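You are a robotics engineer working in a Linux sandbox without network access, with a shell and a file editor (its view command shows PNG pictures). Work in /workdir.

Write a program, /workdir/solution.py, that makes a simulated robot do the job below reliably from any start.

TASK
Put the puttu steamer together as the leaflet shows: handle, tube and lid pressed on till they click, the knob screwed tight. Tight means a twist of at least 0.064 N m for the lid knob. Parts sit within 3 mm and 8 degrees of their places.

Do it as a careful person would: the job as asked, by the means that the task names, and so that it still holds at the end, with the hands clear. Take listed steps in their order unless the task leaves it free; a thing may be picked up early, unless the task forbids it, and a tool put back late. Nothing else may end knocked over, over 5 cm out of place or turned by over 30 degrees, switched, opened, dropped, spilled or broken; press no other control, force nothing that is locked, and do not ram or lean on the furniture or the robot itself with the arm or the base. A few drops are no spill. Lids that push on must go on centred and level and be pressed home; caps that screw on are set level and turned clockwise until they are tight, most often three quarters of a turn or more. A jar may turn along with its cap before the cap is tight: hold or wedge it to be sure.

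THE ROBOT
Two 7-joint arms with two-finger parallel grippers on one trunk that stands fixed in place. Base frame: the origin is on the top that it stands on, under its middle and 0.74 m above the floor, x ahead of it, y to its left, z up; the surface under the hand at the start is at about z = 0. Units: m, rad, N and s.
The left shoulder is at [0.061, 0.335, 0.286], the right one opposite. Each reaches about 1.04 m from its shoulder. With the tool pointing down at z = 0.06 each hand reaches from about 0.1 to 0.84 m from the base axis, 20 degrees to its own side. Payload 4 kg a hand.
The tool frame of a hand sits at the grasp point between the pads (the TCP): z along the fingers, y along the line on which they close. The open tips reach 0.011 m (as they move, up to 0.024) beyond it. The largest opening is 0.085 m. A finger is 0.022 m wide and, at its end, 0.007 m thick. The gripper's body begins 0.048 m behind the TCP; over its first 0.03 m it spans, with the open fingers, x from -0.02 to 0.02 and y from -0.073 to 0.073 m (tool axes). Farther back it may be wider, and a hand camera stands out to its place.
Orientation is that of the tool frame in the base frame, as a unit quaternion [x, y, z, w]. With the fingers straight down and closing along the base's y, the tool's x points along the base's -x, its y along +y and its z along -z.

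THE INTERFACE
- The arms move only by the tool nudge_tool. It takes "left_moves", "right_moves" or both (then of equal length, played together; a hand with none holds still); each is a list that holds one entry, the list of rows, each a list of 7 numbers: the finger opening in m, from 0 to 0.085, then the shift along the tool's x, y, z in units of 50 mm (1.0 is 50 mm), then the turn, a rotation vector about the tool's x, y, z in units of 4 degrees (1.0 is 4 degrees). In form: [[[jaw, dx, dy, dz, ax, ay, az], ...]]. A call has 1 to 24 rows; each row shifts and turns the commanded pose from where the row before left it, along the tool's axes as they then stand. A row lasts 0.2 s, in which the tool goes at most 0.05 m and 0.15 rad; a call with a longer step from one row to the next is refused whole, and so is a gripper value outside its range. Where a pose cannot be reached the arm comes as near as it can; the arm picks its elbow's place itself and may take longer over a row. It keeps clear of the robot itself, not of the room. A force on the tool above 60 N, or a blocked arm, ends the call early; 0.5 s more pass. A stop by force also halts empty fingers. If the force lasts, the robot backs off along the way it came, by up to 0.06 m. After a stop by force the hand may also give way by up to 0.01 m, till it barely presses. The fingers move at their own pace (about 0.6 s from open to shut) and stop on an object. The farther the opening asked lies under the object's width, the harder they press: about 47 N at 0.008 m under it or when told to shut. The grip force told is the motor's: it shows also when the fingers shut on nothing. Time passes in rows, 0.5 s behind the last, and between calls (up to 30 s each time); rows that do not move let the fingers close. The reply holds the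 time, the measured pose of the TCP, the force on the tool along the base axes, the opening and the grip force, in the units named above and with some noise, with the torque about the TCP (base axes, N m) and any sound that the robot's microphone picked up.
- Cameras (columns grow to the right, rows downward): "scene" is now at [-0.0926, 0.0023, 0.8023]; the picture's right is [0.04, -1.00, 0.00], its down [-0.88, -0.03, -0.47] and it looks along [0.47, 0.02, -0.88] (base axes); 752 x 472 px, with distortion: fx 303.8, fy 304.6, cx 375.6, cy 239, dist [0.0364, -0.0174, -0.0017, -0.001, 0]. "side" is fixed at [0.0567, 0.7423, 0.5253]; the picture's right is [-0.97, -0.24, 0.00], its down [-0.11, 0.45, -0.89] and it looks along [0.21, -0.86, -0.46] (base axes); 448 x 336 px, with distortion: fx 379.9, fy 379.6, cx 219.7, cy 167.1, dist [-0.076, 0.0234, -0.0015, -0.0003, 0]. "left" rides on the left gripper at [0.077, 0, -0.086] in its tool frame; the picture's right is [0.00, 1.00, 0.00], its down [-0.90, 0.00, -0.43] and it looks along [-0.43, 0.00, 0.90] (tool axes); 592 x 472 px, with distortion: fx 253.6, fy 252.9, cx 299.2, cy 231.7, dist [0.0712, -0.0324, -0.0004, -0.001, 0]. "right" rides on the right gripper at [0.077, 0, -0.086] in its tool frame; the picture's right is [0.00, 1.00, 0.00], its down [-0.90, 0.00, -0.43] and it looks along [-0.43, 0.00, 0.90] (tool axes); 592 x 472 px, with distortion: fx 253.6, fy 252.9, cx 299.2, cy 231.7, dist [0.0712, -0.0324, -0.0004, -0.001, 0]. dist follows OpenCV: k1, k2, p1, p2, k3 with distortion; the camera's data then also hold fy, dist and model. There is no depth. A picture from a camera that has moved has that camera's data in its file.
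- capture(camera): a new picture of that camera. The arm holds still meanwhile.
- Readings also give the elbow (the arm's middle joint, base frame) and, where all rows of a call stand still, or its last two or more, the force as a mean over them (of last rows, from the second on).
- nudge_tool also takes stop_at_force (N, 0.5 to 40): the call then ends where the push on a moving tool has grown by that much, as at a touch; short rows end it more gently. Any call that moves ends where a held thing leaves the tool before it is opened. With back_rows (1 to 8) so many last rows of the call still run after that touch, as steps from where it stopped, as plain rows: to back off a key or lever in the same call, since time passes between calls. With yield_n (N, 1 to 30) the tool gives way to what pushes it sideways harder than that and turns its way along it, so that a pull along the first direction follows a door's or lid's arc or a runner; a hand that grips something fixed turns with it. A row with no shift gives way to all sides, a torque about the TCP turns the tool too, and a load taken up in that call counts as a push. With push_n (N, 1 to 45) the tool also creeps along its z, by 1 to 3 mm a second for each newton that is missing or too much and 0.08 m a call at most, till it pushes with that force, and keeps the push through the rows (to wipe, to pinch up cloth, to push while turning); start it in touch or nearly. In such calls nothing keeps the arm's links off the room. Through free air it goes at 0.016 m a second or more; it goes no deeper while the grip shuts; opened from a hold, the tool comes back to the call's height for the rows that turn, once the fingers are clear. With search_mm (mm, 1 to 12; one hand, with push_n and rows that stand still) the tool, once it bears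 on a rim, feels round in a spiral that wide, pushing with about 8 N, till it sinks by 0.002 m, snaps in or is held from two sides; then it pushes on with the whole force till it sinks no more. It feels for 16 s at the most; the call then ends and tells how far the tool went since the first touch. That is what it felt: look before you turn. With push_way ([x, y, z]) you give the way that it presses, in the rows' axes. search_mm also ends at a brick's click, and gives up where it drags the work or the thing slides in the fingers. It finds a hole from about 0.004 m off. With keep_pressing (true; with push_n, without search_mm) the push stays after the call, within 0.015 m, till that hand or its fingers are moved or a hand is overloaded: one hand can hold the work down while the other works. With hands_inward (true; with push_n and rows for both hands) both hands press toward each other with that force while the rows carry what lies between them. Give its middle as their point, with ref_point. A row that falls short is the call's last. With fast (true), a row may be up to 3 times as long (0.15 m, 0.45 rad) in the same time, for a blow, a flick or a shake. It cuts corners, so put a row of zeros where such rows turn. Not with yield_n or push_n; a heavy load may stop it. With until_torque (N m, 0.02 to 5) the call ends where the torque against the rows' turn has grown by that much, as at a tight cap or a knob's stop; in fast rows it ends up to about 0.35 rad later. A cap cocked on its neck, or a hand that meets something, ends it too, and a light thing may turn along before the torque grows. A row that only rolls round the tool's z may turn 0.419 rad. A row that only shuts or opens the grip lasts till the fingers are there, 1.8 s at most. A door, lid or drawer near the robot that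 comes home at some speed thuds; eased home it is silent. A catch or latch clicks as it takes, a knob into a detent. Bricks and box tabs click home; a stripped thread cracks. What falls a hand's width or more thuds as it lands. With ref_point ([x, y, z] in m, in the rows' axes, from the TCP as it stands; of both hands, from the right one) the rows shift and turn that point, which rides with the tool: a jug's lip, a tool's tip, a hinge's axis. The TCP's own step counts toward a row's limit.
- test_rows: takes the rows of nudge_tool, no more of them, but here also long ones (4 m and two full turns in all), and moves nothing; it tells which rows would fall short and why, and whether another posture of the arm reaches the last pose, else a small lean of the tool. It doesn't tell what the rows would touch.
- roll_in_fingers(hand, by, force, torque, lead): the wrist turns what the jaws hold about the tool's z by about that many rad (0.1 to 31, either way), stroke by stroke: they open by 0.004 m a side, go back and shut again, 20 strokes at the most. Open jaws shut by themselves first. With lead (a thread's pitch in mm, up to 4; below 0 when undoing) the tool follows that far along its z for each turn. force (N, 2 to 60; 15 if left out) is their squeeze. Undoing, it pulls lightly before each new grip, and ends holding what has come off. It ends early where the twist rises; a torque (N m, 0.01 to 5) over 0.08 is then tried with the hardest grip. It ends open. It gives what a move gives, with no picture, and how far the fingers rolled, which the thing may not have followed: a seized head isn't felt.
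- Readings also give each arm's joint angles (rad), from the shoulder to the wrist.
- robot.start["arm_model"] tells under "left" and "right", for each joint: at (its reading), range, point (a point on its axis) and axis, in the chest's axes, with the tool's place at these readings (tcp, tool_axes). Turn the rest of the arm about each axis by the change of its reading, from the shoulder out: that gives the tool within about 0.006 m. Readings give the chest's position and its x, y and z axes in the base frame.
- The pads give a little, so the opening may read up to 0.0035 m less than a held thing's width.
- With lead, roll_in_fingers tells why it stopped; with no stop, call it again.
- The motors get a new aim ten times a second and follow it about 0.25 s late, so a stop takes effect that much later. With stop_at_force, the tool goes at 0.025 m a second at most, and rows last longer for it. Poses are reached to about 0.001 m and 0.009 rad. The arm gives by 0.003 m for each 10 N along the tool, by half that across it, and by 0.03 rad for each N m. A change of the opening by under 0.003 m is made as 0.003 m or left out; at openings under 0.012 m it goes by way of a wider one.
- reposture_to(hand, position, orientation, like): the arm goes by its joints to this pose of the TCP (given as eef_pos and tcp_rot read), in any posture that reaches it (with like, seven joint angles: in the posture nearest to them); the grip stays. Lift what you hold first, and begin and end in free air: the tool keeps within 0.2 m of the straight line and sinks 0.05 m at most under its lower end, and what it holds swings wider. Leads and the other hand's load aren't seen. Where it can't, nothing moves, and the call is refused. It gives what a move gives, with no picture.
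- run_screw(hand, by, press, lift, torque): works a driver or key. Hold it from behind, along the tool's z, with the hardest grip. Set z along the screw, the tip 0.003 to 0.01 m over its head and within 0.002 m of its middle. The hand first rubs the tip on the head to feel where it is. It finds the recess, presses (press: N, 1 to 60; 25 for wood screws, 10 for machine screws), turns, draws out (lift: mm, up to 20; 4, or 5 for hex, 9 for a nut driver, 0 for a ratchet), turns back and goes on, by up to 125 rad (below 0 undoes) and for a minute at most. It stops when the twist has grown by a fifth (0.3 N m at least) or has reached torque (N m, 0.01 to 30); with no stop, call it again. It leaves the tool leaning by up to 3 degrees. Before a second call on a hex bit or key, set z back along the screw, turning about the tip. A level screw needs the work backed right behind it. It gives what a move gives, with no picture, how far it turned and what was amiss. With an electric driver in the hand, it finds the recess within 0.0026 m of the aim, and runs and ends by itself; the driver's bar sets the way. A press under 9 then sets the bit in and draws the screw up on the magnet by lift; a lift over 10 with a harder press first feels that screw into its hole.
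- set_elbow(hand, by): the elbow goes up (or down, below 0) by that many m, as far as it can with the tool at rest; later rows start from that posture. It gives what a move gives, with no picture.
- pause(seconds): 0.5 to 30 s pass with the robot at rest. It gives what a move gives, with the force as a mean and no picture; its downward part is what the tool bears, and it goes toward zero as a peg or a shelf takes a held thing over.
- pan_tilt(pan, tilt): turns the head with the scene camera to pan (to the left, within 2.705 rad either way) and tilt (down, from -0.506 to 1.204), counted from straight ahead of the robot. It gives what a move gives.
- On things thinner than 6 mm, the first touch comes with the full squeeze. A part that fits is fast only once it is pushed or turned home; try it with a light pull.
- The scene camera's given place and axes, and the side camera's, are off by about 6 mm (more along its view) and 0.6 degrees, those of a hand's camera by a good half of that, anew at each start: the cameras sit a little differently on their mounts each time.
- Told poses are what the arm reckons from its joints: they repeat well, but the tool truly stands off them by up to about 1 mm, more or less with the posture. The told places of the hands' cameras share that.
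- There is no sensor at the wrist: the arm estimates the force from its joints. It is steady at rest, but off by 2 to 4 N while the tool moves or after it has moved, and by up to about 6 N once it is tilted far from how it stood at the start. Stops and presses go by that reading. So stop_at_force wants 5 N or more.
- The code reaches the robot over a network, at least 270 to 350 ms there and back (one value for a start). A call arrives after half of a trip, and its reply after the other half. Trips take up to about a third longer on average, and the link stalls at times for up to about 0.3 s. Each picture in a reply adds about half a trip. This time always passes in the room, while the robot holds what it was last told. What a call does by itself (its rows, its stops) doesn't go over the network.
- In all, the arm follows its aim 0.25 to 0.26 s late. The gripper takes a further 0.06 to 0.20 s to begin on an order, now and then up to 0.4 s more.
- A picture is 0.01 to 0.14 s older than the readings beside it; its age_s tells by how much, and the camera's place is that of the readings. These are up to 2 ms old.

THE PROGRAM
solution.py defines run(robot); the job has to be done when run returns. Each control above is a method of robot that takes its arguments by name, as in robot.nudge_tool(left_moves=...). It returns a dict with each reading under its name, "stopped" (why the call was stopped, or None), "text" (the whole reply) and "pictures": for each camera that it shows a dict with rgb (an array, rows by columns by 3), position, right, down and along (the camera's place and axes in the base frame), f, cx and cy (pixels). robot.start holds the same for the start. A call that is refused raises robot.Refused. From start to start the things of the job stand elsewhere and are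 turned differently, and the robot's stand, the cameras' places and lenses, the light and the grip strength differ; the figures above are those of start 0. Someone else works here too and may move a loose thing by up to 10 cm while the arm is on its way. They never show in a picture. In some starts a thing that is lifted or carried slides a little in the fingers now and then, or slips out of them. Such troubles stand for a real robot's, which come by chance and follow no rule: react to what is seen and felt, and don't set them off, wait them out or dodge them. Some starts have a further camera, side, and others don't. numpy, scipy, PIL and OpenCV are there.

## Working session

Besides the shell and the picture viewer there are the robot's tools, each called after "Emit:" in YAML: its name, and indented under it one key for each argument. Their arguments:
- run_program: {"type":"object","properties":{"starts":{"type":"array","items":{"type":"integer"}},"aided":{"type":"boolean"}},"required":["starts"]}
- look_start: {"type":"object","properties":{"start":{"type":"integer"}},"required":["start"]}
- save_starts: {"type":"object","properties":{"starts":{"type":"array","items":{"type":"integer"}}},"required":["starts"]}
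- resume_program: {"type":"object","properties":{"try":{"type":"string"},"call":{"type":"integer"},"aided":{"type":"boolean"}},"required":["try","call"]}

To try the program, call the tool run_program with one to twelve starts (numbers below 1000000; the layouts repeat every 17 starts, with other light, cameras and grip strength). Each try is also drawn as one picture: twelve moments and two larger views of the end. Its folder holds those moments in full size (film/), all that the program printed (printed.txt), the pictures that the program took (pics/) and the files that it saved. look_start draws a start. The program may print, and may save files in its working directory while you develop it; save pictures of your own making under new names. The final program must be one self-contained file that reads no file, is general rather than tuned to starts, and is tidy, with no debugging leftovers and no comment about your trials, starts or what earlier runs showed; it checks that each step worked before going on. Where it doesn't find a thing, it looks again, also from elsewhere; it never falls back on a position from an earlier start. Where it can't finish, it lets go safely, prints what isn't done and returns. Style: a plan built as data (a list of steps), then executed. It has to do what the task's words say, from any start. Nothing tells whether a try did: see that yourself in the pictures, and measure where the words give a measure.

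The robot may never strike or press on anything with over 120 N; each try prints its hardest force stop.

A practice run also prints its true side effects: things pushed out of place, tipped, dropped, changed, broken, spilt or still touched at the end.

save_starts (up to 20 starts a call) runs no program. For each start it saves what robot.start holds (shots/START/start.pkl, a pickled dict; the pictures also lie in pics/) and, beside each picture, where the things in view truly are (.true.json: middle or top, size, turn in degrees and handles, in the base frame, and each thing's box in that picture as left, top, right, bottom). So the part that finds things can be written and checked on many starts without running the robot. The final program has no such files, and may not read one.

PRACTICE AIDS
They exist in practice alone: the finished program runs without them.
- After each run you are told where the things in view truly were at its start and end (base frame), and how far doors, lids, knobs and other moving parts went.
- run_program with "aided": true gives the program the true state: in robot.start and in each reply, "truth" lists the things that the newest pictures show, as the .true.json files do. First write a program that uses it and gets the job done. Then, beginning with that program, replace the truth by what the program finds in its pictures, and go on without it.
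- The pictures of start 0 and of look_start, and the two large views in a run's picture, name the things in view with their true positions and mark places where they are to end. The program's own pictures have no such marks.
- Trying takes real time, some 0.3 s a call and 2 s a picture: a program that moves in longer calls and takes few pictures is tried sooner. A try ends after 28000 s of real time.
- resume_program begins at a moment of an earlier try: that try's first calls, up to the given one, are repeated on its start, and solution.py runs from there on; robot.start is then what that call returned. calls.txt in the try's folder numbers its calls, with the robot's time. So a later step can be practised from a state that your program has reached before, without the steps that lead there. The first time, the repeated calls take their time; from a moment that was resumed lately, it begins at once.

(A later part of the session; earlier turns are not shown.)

Emit:
run_program:
  starts: [20,24,27,29,30,32,42,48]
  aided: true

```text
start 20: the program ran to its end; ended at 1064 s after 558 calls; force stops 0; side effects: none; picture: runs/033_start20/film.png
truly, at the start (base frame, m): puttu pot middle [0.228, -0.076, 0.056], turned 11.0 degrees; gasket ring middle [0.364, 0.119, 0.015], turned 72.0 degrees; steam disc middle [0.241, 0.192, 0.023], turned 133.0 degrees; wooden grip sleeve middle [0.311, -0.36, 0.039], turned -80.0 degrees; puttu tube middle [0.327, 0.215, 0.038], turned -124.0 degrees; tube lid middle [0.428, -0.389, 0.021], turned 153.0 degrees; lid knob middle [0.298, -0.251, 0.021], turned -176.0 degrees; pot handle middle [0.38, -0.266, 0.021], turned 92.0 degrees; puttu steamer leaflet middle [0.609, -0.248, 0.133], turned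 -88.0 degrees; parts board middle [0.31, 0.178, 0.005], turned -97.0 degrees; parts board middle [0.325, -0.32, 0.005], turned -90.0 degrees
truly, at the end (base frame, m): puttu pot middle [0.23, -0.075, 0.056], turned 10.0 degrees; gasket ring middle [0.219, -0.077, 0.093], turned 40.0 degrees; steam disc middle [0.219, -0.077, 0.118], turned 117.0 degrees; wooden grip sleeve middle [0.219, -0.077, 0.169], turned -116.0 degrees; puttu tube middle [0.218, -0.077, 0.167], turned 38.0 degrees; tube lid middle [0.218, -0.077, 0.238], turned -156.0 degrees; lid knob middle [0.218, -0.077, 0.251], turned 173.0 degrees; pot handle middle [0.345, -0.055, 0.069], turned 10.0 degrees
The steamer is put together.

start 24: the program ran to its end; ended at 1120 s after 588 calls; force stops 0; side effects: none; picture: runs/033_start24/film.png
truly, at the start (base frame, m): puttu pot middle [0.331, 0.071, 0.056], turned 160.0 degrees; gasket ring middle [0.328, 0.214, 0.015], turned -14.0 degrees; steam disc middle [0.437, 0.297, 0.023], turned 35.0 degrees; wooden grip sleeve middle [0.358, -0.283, 0.039], turned -108.0 degrees; puttu tube middle [0.356, 0.337, 0.038], turned 8.0 degrees; tube lid middle [0.454, -0.281, 0.019], turned -23.0 degrees; lid knob middle [0.25, -0.215, 0.021], turned -59.0 degrees; pot handle middle [0.278, -0.13, 0.02], turned 120.0 degrees; parts board middle [0.324, 0.295, 0.005], turned -89.0 degrees; puttu steamer leaflet middle [0.618, -0.094, 0.133], turned -92.0 degrees; parts board middle [0.327, -0.224, 0.005], turned -94.0 degrees
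truly, at the end (base frame, m): puttu pot middle [0.336, 0.015, 0.056], turned 158.0 degrees; gasket ring middle [0.347, 0.011, 0.093], turned -51.0 degrees; steam disc middle [0.348, 0.011, 0.118], turned -17.0 degrees; wooden grip sleeve middle [0.347, 0.011, 0.169], turned -83.0 degrees; puttu tube middle [0.347, 0.011, 0.167], turned 58.0 degrees; tube lid middle [0.347, 0.011, 0.238], turned 31.0 degrees; lid knob middle [0.347, 0.011, 0.251], turned -29.0 degrees; pot handle middle [0.228, 0.06, 0.069], turned 158.0 degrees
The steamer is put together.

start 27: the program ran to its end; ended at 1197 s after 608 calls; force stops 0; side effects: none; picture: runs/033_start27/film.png
truly, at the start (base frame, m): puttu pot middle [0.332, -0.06, 0.056], turned 109.0 degrees; gasket ring middle [0.21, 0.101, 0.015], turned -112.0 degrees; steam disc middle [0.203, 0.25, 0.023], turned 90.0 degrees; wooden grip sleeve middle [0.363, -0.226, 0.037], turned 65.0 degrees; puttu tube middle [0.372, 0.141, 0.038], turned 84.0 degrees; tube lid middle [0.423, -0.41, 0.019], turned 74.0 degrees; lid knob middle [0.364, -0.335, 0.021], turned -179.0 degrees; pot handle middle [0.22, -0.247, 0.021], turned 77.0 degrees; puttu steamer leaflet middle [0.603, -0.179, 0.133], turned -94.0 degrees; parts board middle [0.328, -0.323, 0.005], turned -87.0 degrees; parts board middle [0.302, 0.174, 0.005], turned -95.0 degrees
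truly, at the end (base frame, m): puttu pot middle [0.329, -0.063, 0.056], turned 145.0 degrees; gasket ring middle [0.339, -0.069, 0.093], turned -148.0 degrees; steam disc middle [0.339, -0.07, 0.118], turned 58.0 degrees; wooden grip sleeve middle [0.339, -0.07, 0.169], turned 66.0 degrees; puttu tube middle [0.339, -0.07, 0.167], turned -55.0 degrees; tube lid middle [0.339, -0.07, 0.238], turned 145.0 degrees; lid knob middle [0.339, -0.07, 0.251], turned -148.0 degrees; pot handle middle [0.232, 0.003, 0.069], turned 146.0 degrees
set the tube over the neck: the tube is not where it was
The steamer is put together.

start 29: the program ran to its end; ended at 1485 s after 742 calls; force stops 0; side effects: none; picture: runs/033_start29/film.png
truly, at the start (base frame, m): puttu pot middle [0.25, 0.011, 0.056], turned 98.0 degrees; gasket ring middle [0.295, 0.173, 0.015], turned 42.0 degrees; steam disc middle [0.173, 0.326, 0.019], turned -51.0 degrees; wooden grip sleeve middle [0.269, -0.219, 0.039], turned -157.0 degrees; puttu tube middle [0.401, 0.172, 0.035], turned -55.0 degrees; tube lid middle [0.333, -0.302, 0.021], turned -86.0 degrees; lid knob middle [0.247, -0.318, 0.021], turned 96.0 degrees; pot handle middle [0.171, -0.211, 0.021], turned -73.0 degrees; puttu steamer leaflet middle [0.546, -0.183, 0.133], turned -96.0 degrees; parts board middle [0.273, 0.231, 0.005], turned -90.0 degrees; parts board middle [0.266, -0.265, 0.005], turned -86.0 degrees
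truly, at the end (base frame, m): puttu pot middle [0.208, 0.053, 0.056], turned 96.0 degrees; gasket ring middle [0.21, 0.041, 0.093], turned 35.0 degrees; steam disc middle [0.173, 0.327, 0.019], turned -51.0 degrees; wooden grip sleeve middle [0.21, 0.041, 0.169], turned -142.0 degrees; puttu tube middle [0.209, 0.042, 0.167], turned 60.0 degrees; tube lid middle [0.209, 0.042, 0.238], turned -89.0 degrees; lid knob middle [0.209, 0.042, 0.251], turned 84.0 degrees; pot handle middle [0.196, 0.17, 0.069], turned 96.0 degrees
lay the steam disc on the neck: the disc is nowhere to be seen
The steamer is put together.

start 30: the program ran to its end; ended at 875 s after 417 calls; force stops 0; side effects: none; picture: runs/033_start30/film.png
truly, at the start (base frame, m): puttu pot middle [0.23, -0.022, 0.056], turned -94.0 degrees; gasket ring middle [0.354, 0.142, 0.013], turned 15.0 degrees; steam disc middle [0.269, 0.232, 0.023], turned 101.0 degrees; wooden grip sleeve middle [0.447, -0.255, 0.039], turned 25.0 degrees; puttu tube middle [0.432, 0.292, 0.035], turned -52.0 degrees; tube lid middle [0.384, -0.348, 0.021], turned 2.0 degrees; lid knob middle [0.286, -0.194, 0.021], turned 75.0 degrees; pot handle middle [0.262, -0.309, 0.021], turned 1.0 degrees; puttu steamer leaflet middle [0.606, -0.189, 0.133], turned -90.0 degrees; parts board middle [0.325, -0.27, 0.005], turned -90.0 degrees; parts board middle [0.309, 0.228, 0.005], turned -85.0 degrees
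truly, at the end (base frame, m): puttu pot middle [0.649, 0.331, 0.046], turned -93.0 degrees; gasket ring middle [0.344, 0.136, 0.013], turned 16.0 degrees; steam disc middle [0.331, -0.499, 0.013], turned -34.0 degrees; wooden grip sleeve middle [0.447, -0.255, 0.039], turned 25.0 degrees; puttu tube middle [0.549, 0.31, 0.028], turned -164.0 degrees; tube lid middle [0.384, -0.348, 0.021], turned 2.0 degrees; lid knob middle [0.286, -0.194, 0.021], turned 75.0 degrees; pot handle middle [0.388, 0.42, 0.011], turned -14.0 degrees
set the handle on its tab: the handle or the steamer is not where it was
set the handle on its tab: the pot is nowhere to be seen
set the handle on its tab: the pot is nowhere to be seen
set the handle on its tab: the pot is nowhere to be seen
set the handle on its tab: the pot is nowhere to be seen
set the handle on its tab: the pot is nowhere to be seen
Not done: set the handle on its tab; press the handle on till it clicks; set the gasket on the neck; push the gasket down onto its ledge; lay the steam disc on the neck; set the tube over the neck; press the tube on till it clicks; slide the sleeve onto the tube; see that the tube is still home; set the lid on the tube; press the lid on till it clicks; set the knob on its stud; screw the knob tight

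start 32: the program ran to its end; ended at 1158 s after 586 calls; force stops 0; side effects: none; picture: runs/033_start32/film.png
truly, at the start (base frame, m): puttu pot middle [0.244, -0.007, 0.056], turned -1.0 degrees; gasket ring middle [0.334, 0.249, 0.015], turned -15.0 degrees; steam disc middle [0.235, 0.119, 0.023], turned 168.0 degrees; wooden grip sleeve middle [0.387, -0.217, 0.036], turned -134.0 degrees; puttu tube middle [0.501, 0.092, 0.028], turned 134.0 degrees; tube lid middle [0.422, -0.408, 0.018], turned 27.0 degrees; lid knob middle [0.312, -0.244, 0.021], turned 87.0 degrees; pot handle middle [0.3, -0.331, 0.021], turned -96.0 degrees; puttu steamer leaflet middle [0.61, -0.166, 0.133], turned -96.0 degrees; parts board middle [0.325, 0.18, 0.005], turned -90.0 degrees; parts board middle [0.322, -0.315, 0.005], turned -91.0 degrees
truly, at the end (base frame, m): puttu pot middle [0.245, -0.007, 0.056], turned -2.0 degrees; gasket ring middle [0.234, -0.006, 0.093], turned -16.0 degrees; steam disc middle [0.234, -0.006, 0.118], turned 136.0 degrees; wooden grip sleeve middle [0.234, -0.006, 0.169], turned -118.0 degrees; puttu tube middle [0.233, -0.006, 0.167], turned -146.0 degrees; tube lid middle [0.233, -0.006, 0.238], turned 128.0 degrees; lid knob middle [0.233, -0.006, 0.251], turned 86.0 degrees; pot handle middle [0.362, -0.01, 0.069], turned -2.0 degrees
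The steamer is put together.

start 42: the program ran to its end; ended at 1425 s after 704 calls; force stops 0; side effects: none; picture: runs/033_start42/film.png
truly, at the start (base frame, m): puttu pot middle [0.308, -0.072, 0.056], turned 177.0 degrees; gasket ring middle [0.354, 0.256, 0.013], turned 121.0 degrees; steam disc middle [0.326, 0.088, 0.023], turned 133.0 degrees; wooden grip sleeve middle [0.442, -0.276, 0.039], turned 152.0 degrees; puttu tube middle [0.41, 0.15, 0.038], turned 51.0 degrees; tube lid middle [0.442, -0.394, 0.018], turned 100.0 degrees; lid knob middle [0.144, -0.366, 0.011], turned -34.0 degrees; pot handle middle [0.304, -0.24, 0.021], turned -143.0 degrees; parts board middle [0.325, -0.32, 0.005], turned -90.0 degrees; parts board middle [0.334, 0.165, 0.005], turned -88.0 degrees; puttu steamer leaflet middle [0.616, -0.073, 0.133], turned -93.0 degrees
truly, at the end (base frame, m): puttu pot middle [0.255, -0.136, 0.056], turned -120.0 degrees; gasket ring middle [0.261, -0.127, 0.093], turned 51.0 degrees; steam disc middle [0.261, -0.127, 0.118], turned 103.0 degrees; wooden grip sleeve middle [0.26, -0.126, 0.169], turned -175.0 degrees; puttu tube middle [0.261, -0.127, 0.167], turned -62.0 degrees; tube lid middle [0.261, -0.127, 0.238], turned 150.0 degrees; lid knob middle [0.261, -0.127, 0.251], turned -35.0 degrees; pot handle middle [0.196, -0.238, 0.069], turned -119.0 degrees
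survey the table: the pot or the leaflet does not show
calibrate the cameras: the views of the pot do not agree
The steamer is put together.

start 48: the program ran to its end; ended at 1233 s after 600 calls; force stops 0; side effects: none; picture: runs/033_start48/film.png
truly, at the start (base frame, m): puttu pot middle [0.288, 0.098, 0.056], turned -135.0 degrees; gasket ring middle [0.391, 0.276, 0.015], turned 76.0 degrees; steam disc middle [0.286, 0.418, 0.023], turned 99.0 degrees; wooden grip sleeve middle [0.339, -0.087, 0.039], turned 62.0 degrees; puttu tube middle [0.243, 0.298, 0.038], turned 100.0 degrees; tube lid middle [0.307, -0.259, 0.02], turned -95.0 degrees; lid knob middle [0.347, -0.332, 0.012], turned -109.0 degrees; pot handle middle [0.174, -0.087, 0.021], turned 19.0 degrees; parts board middle [0.29, 0.337, 0.005], turned -91.0 degrees; puttu steamer leaflet middle [0.578, -0.046, 0.133], turned -91.0 degrees; parts board middle [0.275, -0.17, 0.005], turned -90.0 degrees
truly, at the end (base frame, m): puttu pot middle [0.288, 0.099, 0.056], turned -135.0 degrees; gasket ring middle [0.297, 0.107, 0.093], turned 76.0 degrees; steam disc middle [0.296, 0.107, 0.118], turned 16.0 degrees; wooden grip sleeve middle [0.296, 0.107, 0.169], turned 75.0 degrees; puttu tube middle [0.296, 0.107, 0.167], turned -9.0 degrees; tube lid middle [0.296, 0.107, 0.238], turned -80.0 degrees; lid knob middle [0.296, 0.107, 0.251], turned -64.0 degrees; pot handle middle [0.205, 0.016, 0.069], turned -136.0 degrees
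The steamer is put together.
```

```bash
cd /workdir && cat dev/lg.sh dev/ar.sh; grep -n "=====\|TROUBLE" runs/033_start30/log.txt | cut -c1-200 | head -40
```

```text
#!/bin/bash
# compact view of a run's log: lg.sh folder [from] [to]
sed 's/lead999//g; s/l1.00 //g; s/nudge_tool //; s/stopped in row [0-9]* ([a-z]* hand): the force on the tool changed by as much.*/TOUCH/; s/stop_at_force/saf/; s/  */ /g' /workdir/runs/$1/log.txt | awk -v a=${2:-0} -v b=${3:-99999} '$1>=a && $1<=b' | cut -c1-${W:-210}
#!/bin/bash
# ar.sh folder pattern before after
grep -B${3:-8} -A${4:-3} -E "$2" /workdir/runs/$1/log.txt | sed 's/lead999//g; s/l1.00 //g; s/nudge_tool //; s/stopped in row [0-9]* ([a-z]* hand): the force on the tool changed by as much.*/TOUCH/; s/stopped in row.*left the tool.*/LEFT/; s/stopped in row.*torque grew.*/TWIST/; s/stop_at_force/saf/; s/  */ /g' | cut -c1-${W:-180}
1:  0    0 ===== survey the table cpu0
7:  7    9 ===== keep the tube from rolling away cpu5
8:  7    9 ===== calibrate the cameras cpu5
23: 54  108 ===== make room for the handle cpu63
25: 54  108 ===== ASIDE cpu63
38: 84  200 ===== set the handle on its tab cpu68
72:143  307   !! TROUBLE the handle or the steamer is not where it was
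98:203  429   !! TROUBLE the pot is nowhere to be seen
121:258  553   !! TROUBLE the pot is nowhere to be seen
146:316  666   !! TROUBLE the pot is nowhere to be seen
169:364  763   !! TROUBLE the pot is nowhere to be seen
192:413  861   !! TROUBLE the pot is nowhere to be seen
194:413  861 ===== take the hands clear cpu228
```

View /workdir/runs/033_start30/film.png

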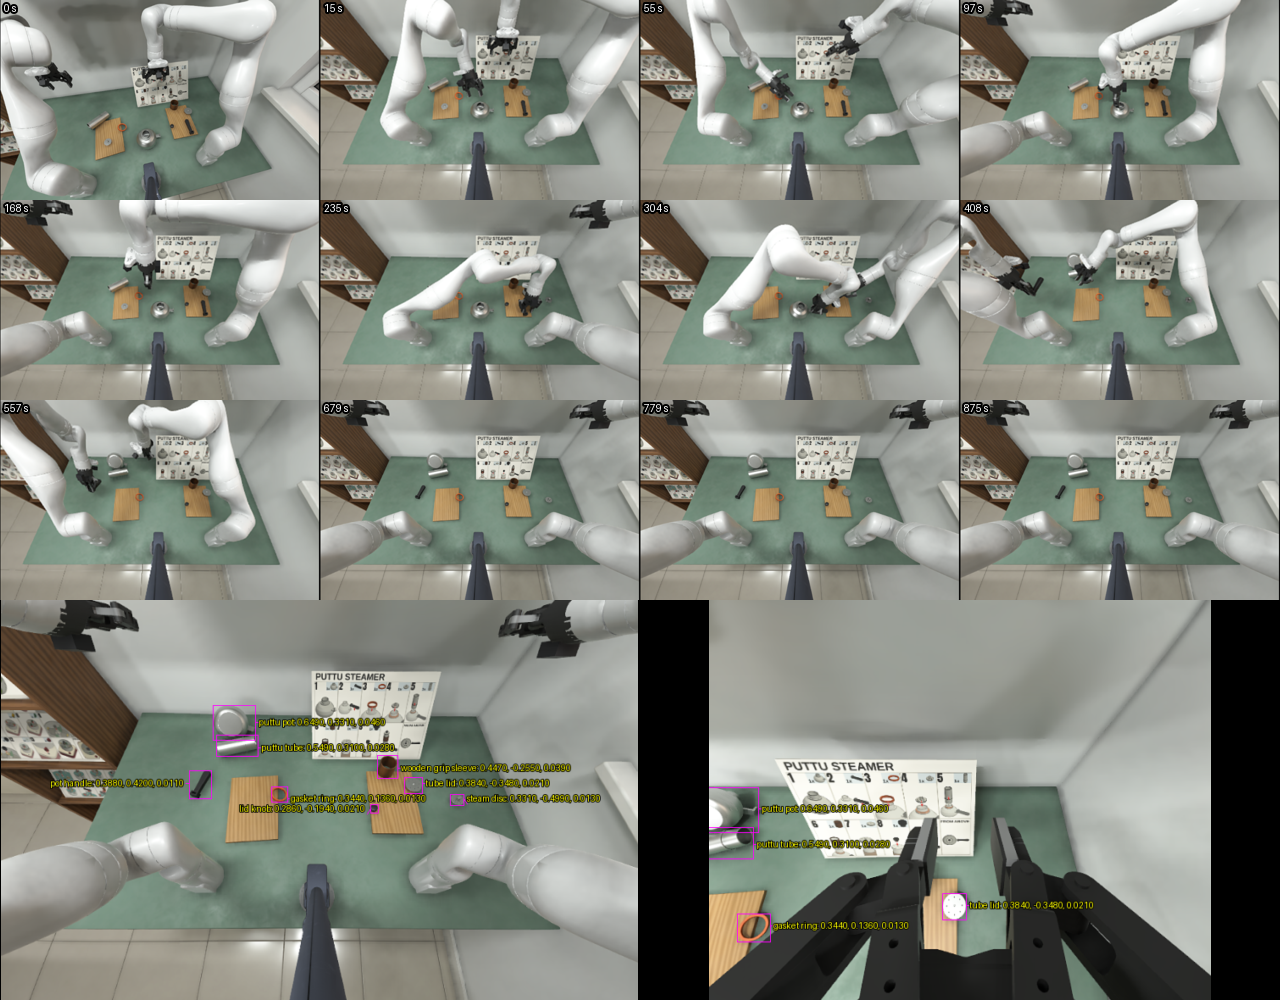

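```bash
cd /workdir && dev/lg.sh 033_start30 54 210
```

```text
 54 108 meas #7 pot 8 -> pot s0.41 w0.33 l0.62 ev1344 @[230.7 -20.4 56.3] e[0.7 1.7] yaw-0.1
 54 108 . pot s0.46 w0.40 l0.62 ev1945 @[230.6 -21.4 56.2] e[0.7 0.7] yaw-0.2 9
 54 108 meas #8 pot 8 -> pot s0.46 w0.40 l0.62 ev1897 @[230.6 -21.4 56.1] e[0.7 0.7] yaw-0.2
 54 108 . pot s0.46 w0.40 l0.62 ev1941 @[230.6 -21.4 56.2] e[0.7 0.6] yaw-0.2 9
 54 108 mounts ('scene', array([ 1.9, 0.9, 2.7, 0.3, 0.4, -0.4])) ('left', array([-1.8, -2.5, 2.6, -0.5, 0.2, 0.3])) ('right', array([-0.4, 1.5, -0.2, -0.2, 0. , -0.1]))
 54 108 find #12 leaflet 9 -> leaflet s0.62 w0.59 l0.57 ev118 @[ 612.6 -187.8 132.5] 
 54 108 find #13 tube 9 -> tube s0.48 w0.47 l0.47 ev63 @[431.7 293.9 39. ] e[-0.3 1.9 4. ] tilt 88.5/82.0
 54 108 find #14 ring 9 -> ring s0.67 w0.63 l0.64 ev570 @[356. 144. 12.8] e[ 2. 2. -0.2] tilt 20.2/19.0
 54 108 find #15 sleeve 9 -> sleeve s0.60 w0.55 l0.69 ev108 @[ 449.8 -257.4 38. ] e[ 2.8 -2.4 -1. ] tilt 0.3/0.0
 54 108 find #16 handle 9 -> handle s0.57 w0.19 l0.59 ev218 @[ 262.1 -311. 20.2] e[ 0.1 -2. -0.8] tilt 3.8/0.0
 54 108 find #17 disc 9 -> disc s0.49 w0.39 l0.68 ev217 @[269.7 235.1 21.5] e[ 0.7 3.1 -1.5] tilt 2.2/0.0
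 54 108 find #18 lid 9 -> lid s0.57 w0.52 l0.53 ev111 @[ 386.2 -349.2 20.2] e[ 2.2 -1.2 -0.8] tilt 0.5/0.0
 54 108 find #19 knob 9 -> knob s0.46 w0.29 l0.66 ev97 @[ 287.9 -197.2 18.5] e[ 1.9 -3.2 -2.5] tilt 30.6/0.0
 54 108 ===== make room for the handle cpu63
 54 108 turn 0
 54 108 ===== ASIDE cpu63
 54 108 locate disc cpu63
 58 145 meas #20 disc 1 -> disc s0.58 w0.58 l0.66 ev142 lead86 @[269.5 232.8 23. ] e[0.5 0.8 0. ] tilt 0.9/0.0
 61 150 meas #21 disc 2 -> disc s0.55 w0.53 l0.75 ev255 lead218 @[269.3 232.7 23.2] e[0.3 0.7 0.2] tilt 0.6/0.0
 61 150 meas #22 lid 2 -> lid s0.22 w0.18 l0.48 ev-79 lead40 @[262.2 235.1 12.4] e[-121.8 583.1 -8.6] tilt 9.3/0.0
 61 150 meas #23 knob 2 -> knob s0.36 w0.30 l0.25 ev28 lead13 @[259.3 235.2 16.9] e[-26.7 429.2 -4.1] tilt 69.1/0.0
 61 150 meas #24 ring 2 -> ring s0.51 w0.49 ev196 @[355.6 141.9 13.4] e[ 1.6 -0.1 0.4] tilt 18.4/19.0
 71 173 confirm #26 disc cpu67
 71 173 . disc s0.57 w0.52 ev381 @[269.4 232.7 23.2] e[0.4 0.7 0.2] tilt 0.7/0.0 3
 73 177 > right {'saf': 9} z 47.6 F [0.3 1. 1.7] w 31.7 {}
 74 178 held right w12.1/12.0 lean0 tilt1 off [ 0.1 -0.6 -0.2]
 76 182 set_down right cpu68
 81 196 > right {'saf': 6} z 38.1 F [-0.6 1.7 0.9] w 12.1 {'stopped': "TOUCH
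 84 200 ===== set the handle on its tab cpu68
 84 200 locate handle cpu68
 87 204 meas #27 handle 1 -> handle s0.57 w0.57 l0.62 ev143 lead9 @[ 266.9 -309.8 26.5] e[ 4.9 -0.8 5.5] tilt 177.7/0.0
 90 211 meas #28 handle 2 -> handle s0.63 w0.47 l0.69 ev384 lead198 @[ 262.1 -309.2 21.1] e[ 0.1 -0.2 0.1] tilt 1.3/0.0
 90 211 meas #29 sleeve 2 -> sleeve s0.60 w0.60 ev84 lead136 @[ 449.8 -254.2 38.6] e[ 2.8 0.8 -0.4] tilt 0.4/0.0
 90 211 meas #30 lid 2 -> lid s0.57 w0.39 l0.70 ev164 lead156 @[ 385.6 -348.5 20.2] e[ 1.6 -0.5 -0.8] tilt 0.6/0.0
 90 211 meas #31 knob 2 -> knob s0.54 w0.42 l0.67 ev87 lead135 @[ 286.6 -193.3 21. ] e[0.6 0.7 0. ] tilt 1.0/0.0
 99 233 confirm #33 handle cpu75
 99 233 . handle s0.54 w0.42 ev480 @[ 262.6 -308.8 21.6] e[0.6 0.2 0.6] tilt 1.0/0.0 3
101 237 > left {'saf': 9} z 40.9 F [-0.3 0.9 -0.5] w 46.4 {}
102 239 held left w26.0/26.0 lean20 tilt19 off [-0.2 -0.2 0.6]
112 257 gauge #34 left cpu75
112 257 . handle s0.37 w0.30 ev92 @[ 221.6 -139.7 130.6] e[ 0.6 -0.7 1.6] tilt 0.1/1.0 | pot s0.36 w0.29 ev85 @[230.6 -22.2 56.2] e[ 0.7 -0.1] yaw-0.2 2
112 257 . handle s0.44 w0.27 ev175 @[ 221.5 -140.5 131.7] e[ 0.5 -1.5 2.7] tilt 1.5/1.0 | pot s0.35 w0.29 ev90 @[230.6 -22.3 56.2] e[ 0.8 -0.3] yaw-0.2 2
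112 257 engage left cpu76
116 261 gauge #35 left cpu76
116 261 . handle s0.44 w0.30 ev199 @[ 222.1 -139. 92.4] e[ 1.1 -2. 2.4] tilt 0.6/3.0 | pot s0.33 w0.25 ev65 @[230.6 -22.6 56.2] e[ 0.8 -0.6] yaw-0.3 2
118 265 > left {'saf': 5} z 107.6 F [-0.6 -0.2 -0.9] w 26.0 {'stopped': "TOUCH
121 267 gauge #36 left cpu76
121 267 . handle s0.46 w0.36 ev221 @[ 222.1 -139.9 88.5] e[ 1.1 -1.9 2.5] tilt 0.4/2.0 | pot s0.32 w0.24 ev47 @[230.7 -22.5 56.2] e[ 0.9 -1.5] yaw-0.3 2
122 269 engage left cpu77
126 271 gauge #37 left cpu77
126 271 . handle s0.43 w0.33 ev180 @[ 221.6 -138.8 92.9] e[ 0.6 -1.8 1.9] tilt 0.3/2.0 | pot s0.33 w0.26 ev72 @[230.6 -22.3 56.2] e[ 0.8 -1.3] yaw-0.4 2
128 276 > left {'saf': 5} z 107.8 F [-0.3 -0.2 -0.3] w 26.0 {'stopped': "TOUCH
131 277 gauge #38 left cpu77
131 277 . handle s0.43 w0.34 ev183 @[ 221.4 -139.1 88.6] e[ 1.4 -2.1 2.6] tilt 0.3/1.0 | pot s0.32 w0.25 ev48 @[230.8 -22. 56.3] e[ 1.1 -1. ] yaw-0.5 2
132 279 engage left cpu77
136 282 gauge #39 left cpu77
136 282 . handle s0.42 w0.32 ev171 @[ 221.8 -138.1 92.6] e[ 0.8 -2.1 1.6] tilt 0.3/2.0 | pot s0.33 w0.26 ev70 @[230.7 -21.9 56.3] e[ 0.9 -1. ] yaw-0.5 2
138 286 > left {'saf': 5} z 108.3 F [ 0.1 -0.1 -0.7] w 26.0 {'stopped': "TOUCH
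139 304 > left {'push_n': 9, 'search_mm': 3} z 82.5 F [-1.5 -1. 7.1] w 26.0 {'the left tool went since the first touch': [0.0022, 0.0009, -0.007]}
143 307 gauge #40 left cpu77
143 307 . handle s0.22 w0.17 ev-92 @[ 225.3 -139. 61.5] e[ 0.3 -3. 7.5] tilt 0.6/10.0 | pot s0.13 w0.13 ev-183 @[232.3 -21.6 56.5] e[ 5.9 -3.7] yaw-2.5 2
143 307 . handle s0.50 w0.46 ev236 @[ 225.5 -138.1 55.7] e[ 0.5 -2.1 1.7] tilt 9.5/10.0 | pot s0.13 w0.12 ev-190 @[232. -21.7 56.3] e[ 5.7 -3.7] yaw-2.5 2
143 307 !! TROUBLE the handle or the steamer is not where it was
143 307 PRINT set the handle on its tab: the handle or the steamer is not where it was
143 307 recover cpu79
144 310 locate pot cpu79
146 316 > reposture_to left {} z 467.7 F [ 0.2 -0.3 -1.5] w 26.0 {'heard': 'thud, thud'}
150 322 meas #41 pot 1 -> None
150 322 meas #42 pot 1 -> None
154 329 find #43 pot 1 -> pot s0.27 w0.27 l0.46 ev-13 @[666.1 347.3 56. ] e[23. 14.3] yaw-31.0
159 340 meas #44 pot 1 -> pot s0.13 w0.13 l0.57 ev-191 lead16 @[659. 353.4 56. ] e[-0.6 5.4] yaw+121.9
159 340 meas #45 pot 1 -> pot s0.14 w0.14 l0.57 ev-184 lead19 @[652.3 337.1 56. ] e[-0.5 5.7] yaw+19.3
159 340 find #46 pot 1 -> pot s0.26 w0.26 l0.45 ev-16 @[674.6 364.5 56. ] e[21.5 11. ] yaw+165.4
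162 348 meas #47 pot 1 -> pot s0.12 w0.12 l0.53 ev-195 @[651. 343. 56.] e[-3.2 11. ] yaw+26.6
162 348 meas #48 pot 1 -> pot s0.10 w0.10 l0.53 ev-224 lead5 @[655.3 338.9 56. ] e[0.6 6.7] yaw+29.5
162 348 find #49 pot 1 -> pot s0.27 w0.27 l0.41 ev-12 @[660.1 358.1 56. ] e[21.7 12.7] yaw-101.9
165 355 meas #50 pot 1 -> pot s0.12 w0.12 l0.53 ev-201 lead6 @[651. 343.5 56. ] e[-1.3 12.2] yaw+16.5
165 355 meas #51 pot 1 -> pot s0.12 w0.12 l0.52 ev-200 lead7 @[648.8 343.2 56. ] e[-1.4 12.3] yaw+5.7
165 355 roam cpu92
192 400 find #52 pot 8 -> pot s0.14 w0.06 l0.56 ev-143 @[647.7 340.5 56. ] e[-2.3 9.6] yaw+4.8
197 412 meas #53 pot 1 -> pot s0.16 w0.16 l0.59 ev-140 @[662.4 344.8 56. ] e[1.8 5.7] yaw+76.0
197 412 meas #54 pot 1 -> pot s0.17 w0.17 l0.59 ev-143 lead12 @[662.8 347.2 56. ] e[1.7 5.4] yaw+89.4
197 412 find #55 pot 8 -> pot s0.10 w0.05 l0.58 ev-168 @[641.1 363.5 56. ] e[-3.3 10.8] yaw-149.7
200 421 meas #56 pot 1 -> pot s0.16 w0.16 l0.56 ev-139 lead35 @[658.5 347.5 56. ] e[-2.4 7.4] yaw+81.1
200 421 meas #57 pot 1 -> pot s0.16 w0.16 l0.56 ev-143 lead20 @[658.9 351.7 56. ] e[-2. 7.] yaw+104.2
200 421 find #58 pot 8 -> pot s0.04 w0.04 l0.47 ev-189 @[654.8 382.8 56. ] e[-1. 30.6] yaw+150.6
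203 429 meas #59 pot 1 -> pot s0.16 w0.16 l0.53 ev-135 lead12 @[660.1 347.5 56. ] e[ 0.4 -0.5] yaw+121.8
203 429 meas #60 pot 1 -> pot s0.16 w0.16 l0.53 ev-131 @[649.9 330.2 56. ] e[ 0.6 -0.8] yaw+2.0
203 429 !! TROUBLE the pot is nowhere to be seen
203 429 PRINT set the handle on its tab: the pot is nowhere to be seen
203 429 recover cpu110
203 429 locate pot cpu110
209 447 find #61 pot 1 -> pot s0.25 w0.25 l0.46 ev-18 @[666.3 348.2 56. ] e[23. 15.3] yaw-30.1
```

```bash
cd /workdir && cat dev/snap.py; ls runs/033_start30 | head; ls runs/033_start30/film
```

```text
"""Rebuild the state of a spied run:  R=Run(folder); j,s,args=R.at(k)"""
exec(open('/workdir/dev/data.py').read())
from PIL import Image
class Run:
    def __init__(R,folder):
        R.folder=folder=glob.glob(f'/workdir/runs/{folder}')[-1];R.__dict__.update(pickle.load(open(folder+'/spy.pkl','rb')))
    def view(R,i,mounts):
        d=R.views[i];rgb=np.array(Image.open(R.file(d)).convert('RGB'))
        v=View(dict(d['picture'],rgb=rgb),d['camera'],d['told'],mounts,np.float64(d['balls']));v.rgb=rgb;v.name=f"{d['n']} {d['camera']}";v.truth=d['truth'];return v
    def file(R,d):
        if d['n']==0: return f"{R.folder}/pics/000_{d['camera']}.png"
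        fs=sorted((int(f.split('/')[-1].split('_')[0]),f) for f in glob.glob(R.folder+'/pics/*.png') if '/000_' not in f)
        f=fs[[r[0] for r in R.replies if r[1]=='capture'].index(d['n'])][1];assert d['camera'] in f;return f
    def at(R,k):
        s=R.snaps[k];j=Job.__new__(Job);j.room=r=Room();j.rig=Rig(types.SimpleNamespace(start=R.start),r);j.eyes=Eyes(j.rig);j.hands=Hands(j.rig,j.eyes)
        j.rig.readings.update(s['readings']);r.back,r.right,r.left=s['table'];r.boards=list(s['boards']);j.eyes.mounts.update(s['mounts'])
        for n,T in s['mounted'].items(): r.mount(n,T)
        r.poses=dict(s['poses'])
        for a,l in zip(j.rig.arms,s['loads']): a.load=l and Load(l[0],l[1],Grasp(*l[2]))
        def un(a):
            if isinstance(a,tuple) and a and isinstance(a[0],str):
                return R.view(a[1],j.eyes.mounts) if a[0]=='view' else [R.view(i,j.eyes.mounts) for i in a[1]] if a[0]=='views' else j.rig.arms[HANDS.index(a[1])]
            return a
        if s['extra']: j.search=Search(r,s['extra'][0],un(s['extra'][1]),s['extra'][2])
        return j,s,[un(a) for a in s['args']]
def desc(b): return 'None' if b is None else f"s{b.support:.2f} w{b.weakest:.2f} l{b.likeness:.2f} ev{b.evidence:.0f} @{b.centre*1e3} tilt{angle_between(b.T[:3,2],Z)/DEG:.1f}"
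calls.txt
film
film.png
log.txt
pics
printed.txt
solution.py
spy.pkl
00_0s.png
01_15s.png
02_55s.png
03_97s.png
04_168s.png
05_235s.png
06_304s.png
07_408s.png
08_557s.png
09_679s.png
10_779s.png
11_875s.png
```

```bash
cd /workdir && a=$(grep -n "===== lay the steam" runs/033_start29/log.txt | awk '{print $1}' | cut -d: -f2); grep "===== lay the steam\|===== set the tube" runs/033_start29/log.txt; W=170 dev/lg.sh 033_start29 | awk '/===== lay the steam/{f=1} /===== set the tube/{f=0} f' | head -70
```

```text
207  408 ===== lay the steam disc on the neck cpu91
377  761 ===== set the tube over the neck cpu163
207 408 ===== lay the steam disc on the neck cpu91
207 408 locate disc cpu91
213 421 meas #48 disc 1 -> disc s0.59 w0.59 l0.66 ev128 lead12 @[ 350. -288. 76.5] e[ 177. -614. 57.5] tilt 1.2/25.0
218 430 meas #49 disc 2 -> disc s0.23 w0.14 l0.51 ev-93 lead14 @[ 367.9 -280.6 119. ] e[ 194.9 -606.6 100. ] tilt 19.4/25.0
218 430 meas #50 disc 1 -> disc s0.43 w0.43 l0.46 ev50 lead44 @[ 326.1 -290.1 41.2] e[ 153.1 -616.1 22.2] tilt 33.3/25.0
222 440 meas #51 disc 2 -> disc s0.22 w0.16 l0.43 ev-64 lead9 @[ 327.3 -304. 23.5] e[ 154.3 -630. 4.5] tilt 21.9/25.0
222 440 meas #52 disc 1 -> disc s0.31 w0.31 l0.15 ev3 lead33 @[ 304.1 -295.9 -10. ] e[ 131.1 -621.9 -29. ] tilt 49.7/25.0
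226 448 find #53 disc 1 -> disc s0.37 w0.37 l0.48 ev11 @[ 334. -296.3 28.9] e[ 161. -622.3 9.9] tilt 35.8/25.0
230 455 meas #54 disc 1 -> disc s0.29 w0.29 l0.49 ev-7 lead4 @[ 349.2 -289. 39.6] e[ 176.2 -615. 20.6] tilt 125.4/25.0
230 455 meas #55 disc 1 -> disc s0.33 w0.33 l0.49 ev11 lead14 @[ 332. -295.5 20.5] e[ 159. -621.5 1.5] tilt 44.0/25.0
235 466 meas #56 disc 2 -> disc s0.20 w0.18 l0.49 ev-81 lead26 @[ 327.5 -296.7 16.5] e[ 154.5 -622.7 -2.5] tilt 158.3/25.0
235 466 meas #57 disc 1 -> disc s0.42 w0.42 l0.44 ev77 lead20 @[ 326.1 -286.2 56.9] e[ 153.1 -612.2 37.9] tilt 128.8/25.0
239 474 meas #58 disc 2 -> disc s0.19 w0.18 l0.44 ev-89 lead5 @[ 325.8 -311.8 7.7] e[ 152.8 -637.8 -11.3] tilt 55.8/25.0
239 474 meas #59 disc 1 -> disc s0.58 w0.58 l0.44 ev140 lead39 @[ 351.2 -309.6 72.1] e[ 178.2 -635.6 53.1] tilt 35.9/25.0
244 484 meas #60 disc 2 -> disc s0.25 w0.15 l0.45 ev-40 lead68 @[ 328.5 -296.6 25.5] e[ 155.5 -622.6 6.5] tilt 29.4/25.0
244 484 meas #61 disc 1 -> disc s0.50 w0.50 l0.46 ev94 lead87 @[ 340.1 -268.9 68.9] e[ 167.1 -594.9 49.9] tilt 46.4/25.0
248 492 meas #62 disc 2 -> disc s0.23 w0.16 l0.53 ev-49 lead45 @[ 328.1 -298.7 21.5] e[ 155.1 -624.7 2.5] tilt 33.5/25.0
248 492 meas #63 disc 1 -> disc s0.49 w0.49 l0.48 ev79 lead23 @[ 363.8 -310.2 65.9] e[ 190.8 -636.2 46.9] tilt 59.7/25.0
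248 492 find #64 disc 1 -> disc s0.41 w0.41 l0.46 ev16 @[ 317.9 -312.6 17.1] e[ 144.9 -638.6 -1.9] tilt 136.0/25.0
252 501 meas #65 disc 1 -> disc s0.25 w0.25 l0.37 ev-21 lead7 @[ 345.2 -304.4 23. ] e[ 172.2 -630.4 4. ] tilt 63.7/25.0
252 501 meas #66 disc 1 -> disc s0.25 w0.25 l0.39 ev-18 lead2 @[ 344.7 -298.3 9.9] e[ 171.7 -624.3 -9.1] tilt 45.6/25.0
256 510 meas #67 disc 2 -> disc s0.27 w0.21 l0.47 ev-22 lead56 @[ 330.1 -307.4 21.1] e[ 157.1 -633.4 2.1] tilt 22.8/25.0
256 510 meas #68 disc 1 -> disc s0.37 w0.37 l0.51 ev30 lead22 @[ 345.4 -303.5 36.5] e[ 172.4 -629.5 17.5] tilt 11.3/25.0
259 517 meas #69 disc 2 -> disc s0.28 w0.27 l0.49 ev-13 lead42 @[ 342.9 -298.3 35.2] e[ 169.9 -624.3 16.2] tilt 16.5/25.0
259 517 meas #70 disc 1 -> disc s0.35 w0.35 l0.46 ev20 lead3 @[ 330.2 -295.9 24.6] e[ 157.2 -621.9 5.6] tilt 26.3/25.0
264 528 meas #71 disc 2 -> disc s0.24 w0.16 l0.49 ev-56 lead45 @[ 329.1 -297.1 22.8] e[ 156.1 -623.1 3.8] tilt 27.9/25.0
264 528 meas #72 disc 1 -> disc s0.22 w0.22 l0.50 ev-31 lead17 @[ 302. -305. 5.6] e[ 129. -631. -13.4] tilt 30.9/25.0
267 536 meas #73 disc 2 -> disc s0.18 w0.17 l0.50 ev-116 lead3 @[ 329.2 -307.4 18.5] e[ 156.2 -633.4 -0.5] tilt 158.4/25.0
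267 536 meas #74 disc 1 -> disc s0.33 w0.33 l0.47 ev19 lead4 @[ 342.6 -277.1 56.1] e[ 169.6 -603.1 37.1] tilt 104.9/25.0
267 536 find #75 disc 1 -> disc s0.30 w0.30 l0.34 ev-1 @[ 346.7 -303.5 9.8] e[ 173.7 -629.5 -9.2] tilt 136.8/25.0
272 547 meas #76 disc 1 -> disc s0.25 w0.25 l0.41 ev-22 lead9 @[ 325.4 -286.3 19.7] e[ 152.4 -612.3 0.7] tilt 132.4/25.0
272 547 meas #77 disc 1 -> disc s0.28 w0.28 l0.40 ev-7 lead15 @[ 344.5 -303. 25.2] e[ 171.5 -629. 6.2] tilt 59.9/25.0
276 556 meas #78 disc 2 -> disc s0.26 w0.20 l0.46 ev-18 lead68 @[ 333.1 -307.9 24.7] e[ 160.1 -633.9 5.7] tilt 19.9/25.0
276 556 meas #79 disc 1 -> disc s0.39 w0.39 l0.51 ev32 lead27 @[ 345.5 -303.6 36.4] e[ 172.5 -629.6 17.4] tilt 14.4/25.0
279 562 meas #80 disc 2 -> disc s0.30 w0.27 l0.49 ev2 lead42 @[ 343.2 -298.8 35.2] e[ 170.2 -624.8 16.2] tilt 14.9/25.0
279 562 meas #81 disc 1 -> disc s0.32 w0.32 l0.50 ev9 lead2 @[ 341.2 -285.7 37.9] e[ 168.2 -611.7 18.9] tilt 157.2/25.0
283 570 meas #82 disc 2 -> disc s0.32 w0.30 l0.45 ev17 lead62 @[ 343.4 -298.2 36.2] e[ 170.4 -624.2 17.2] tilt 15.9/25.0
288 582 meas #83 disc 3 -> disc s0.23 w0.17 l0.47 ev-95 lead67 @[ 343. -298.1 34.5] e[ 170. -624.1 15.5] tilt 21.1/25.0
288 582 meas #84 disc 1 -> disc s0.56 w0.56 l0.44 ev136 lead35 @[ 317. -287.9 68.2] e[ 144. -613.9 49.2] tilt 32.5/25.0
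288 582 roam cpu127
315 629 find #85 disc 8 -> disc s0.17 w0.16 l0.37 ev-113 @[ 338.7 -320.7 8.3] e[ 165.7 -646.7 -10.7] tilt 136.3/25.0
318 636 meas #86 disc 1 -> disc s0.63 w0.63 l0.38 ev158 lead44 @[ 344.4 -307.1 75.7] e[ 171.4 -633.1 56.7] tilt 0.5/25.0
322 643 meas #87 disc 2 -> disc s0.23 w0.11 l0.43 ev-53 lead42 @[ 330. -294.4 30.8] e[ 157. -620.4 11.8] tilt 30.6/25.0
322 643 meas #88 disc 1 -> disc s0.49 w0.49 l0.46 ev99 lead51 @[ 337.7 -270.4 68.2] e[ 164.7 -596.4 49.2] tilt 58.9/25.0
325 650 meas #89 disc 2 -> disc s0.27 w0.18 l0.47 ev-21 lead13 @[ 339.8 -296. 30.4] e[ 166.8 -622. 11.4] tilt 26.9/25.0
325 650 meas #90 disc 1 -> disc s0.27 w0.27 l0.13 ev-11 lead13 @[ 339.6 -302.8 44.2] e[ 166.6 -628.8 25.2] tilt 7.3/25.0
325 650 find #91 disc 8 -> disc s0.15 w0.06 l0.36 ev-125 @[ 342.7 -283.3 31.2] e[ 169.7 -609.3 12.2] tilt 59.8/25.0
328 659 meas #92 disc 1 -> disc s0.26 w0.26 l0.42 ev-17 lead9 @[ 343.5 -302.3 25.7] e[ 170.5 -628.3 6.7] tilt 52.8/25.0
328 659 meas #93 disc 1 -> disc s0.27 w0.27 l0.42 ev-15 lead10 @[ 344.7 -302.7 23.7] e[ 171.7 -628.7 4.7] tilt 63.7/25.0
332 667 meas #94 disc 2 -> disc s0.23 w0.20 l0.47 ev-44 lead41 @[ 325.7 -305.6 13.5] e[ 152.7 -631.6 -5.5] tilt 25.0/25.0
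332 667 meas #95 disc 1 -> disc s0.37 w0.37 l0.50 ev27 lead21 @[ 345.6 -303.7 36.5] e[ 172.6 -629.7 17.5] tilt 13.7/25.0
336 676 meas #96 disc 2 -> disc s0.30 w0.28 l0.48 ev2 lead64 @[ 343.1 -298.3 35.7] e[ 170.1 -624.3 16.7] tilt 14.7/25.0
336 676 meas #97 disc 1 -> disc s0.36 w0.36 l0.46 ev24 lead7 @[ 330. -296.1 24.7] e[ 157. -622.1 5.7] tilt 25.9/25.0
341 686 meas #98 disc 2 -> disc s0.24 w0.16 l0.49 ev-55 lead55 @[ 328.4 -297.4 22.2] e[ 155.4 -623.4 3.2] tilt 27.2/25.0
341 686 meas #99 disc 1 -> disc s0.24 w0.24 l0.47 ev-21 lead42 @[ 299. -303.2 -1. ] e[ 126. -629.2 -20. ] tilt 25.2/25.0
347 701 meas #100 disc 2 -> disc s0.24 w0.22 l0.49 ev-46 lead31 @[ 325.3 -307.4 12. ] e[ 152.3 -633.4 -7. ] tilt 43.6/25.0
347 701 meas #101 disc 1 -> disc s0.58 w0.58 l0.41 ev137 lead141 @[ 322.1 -294.2 72.5] e[ 149.1 -620.2 53.5] tilt 1.2/25.0
347 701 find #102 disc 8 -> disc s0.16 w0.11 l0.34 ev-112 @[ 317.2 -291.6 13.2] e[ 144.2 -617.6 -5.8] tilt 134.7/25.0
350 708 meas #103 disc 1 -> disc s0.63 w0.63 ev154 lead60 @[ 326.5 -291.4 76. ] e[ 153.5 -617.4 57. ] tilt 1.6/25.0
354 715 meas #104 disc 2 -> disc s0.20 w0.19 l0.46 ev-72 lead12 @[ 338.9 -296.9 18.6] e[ 165.9 -622.9 -0.4] tilt 19.0/25.0
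354 715 meas #105 disc 1 -> disc s0.48 w0.48 l0.43 ev81 lead33 @[ 360.2 -316.5 67.9] e[ 187.2 -642.5 48.9] tilt 57.0/25.0
358 723 meas #106 disc 2 -> disc s0.24 w0.23 l0.47 ev-42 lead48 @[ 335.4 -293.3 13.7] e[ 162.4 -619.3 -5.3] tilt 39.6/25.0
358 723 meas #107 disc 1 -> disc s0.27 w0.27 l0.42 ev-11 lead24 @[ 345.1 -303.9 22.8] e[ 172.1 -629.9 3.8] tilt 63.0/25.0
361 730 meas #108 disc 2 -> disc s0.22 w0.14 l0.47 ev-39 lead37 @[ 332.4 -307.4 24.2] e[ 159.4 -633.4 5.2] tilt 24.0/25.0
361 730 meas #109 disc 1 -> disc s0.39 w0.39 l0.50 ev33 lead19 @[ 345.5 -303.6 36.4] e[ 172.5 -629.6 17.4] tilt 14.0/25.0
365 737 meas #110 disc 2 -> disc s0.30 w0.28 l0.48 ev6 lead72 @[ 343. -298. 35.6] e[ 170. -624. 16.6] tilt 14.8/25.0
365 737 !! TROUBLE the disc is nowhere to be seen
365 737 PRINT lay the steam disc on the neck: the disc is nowhere to be seen
365 737 recover cpu157
365 737 locate pot cpu157
```

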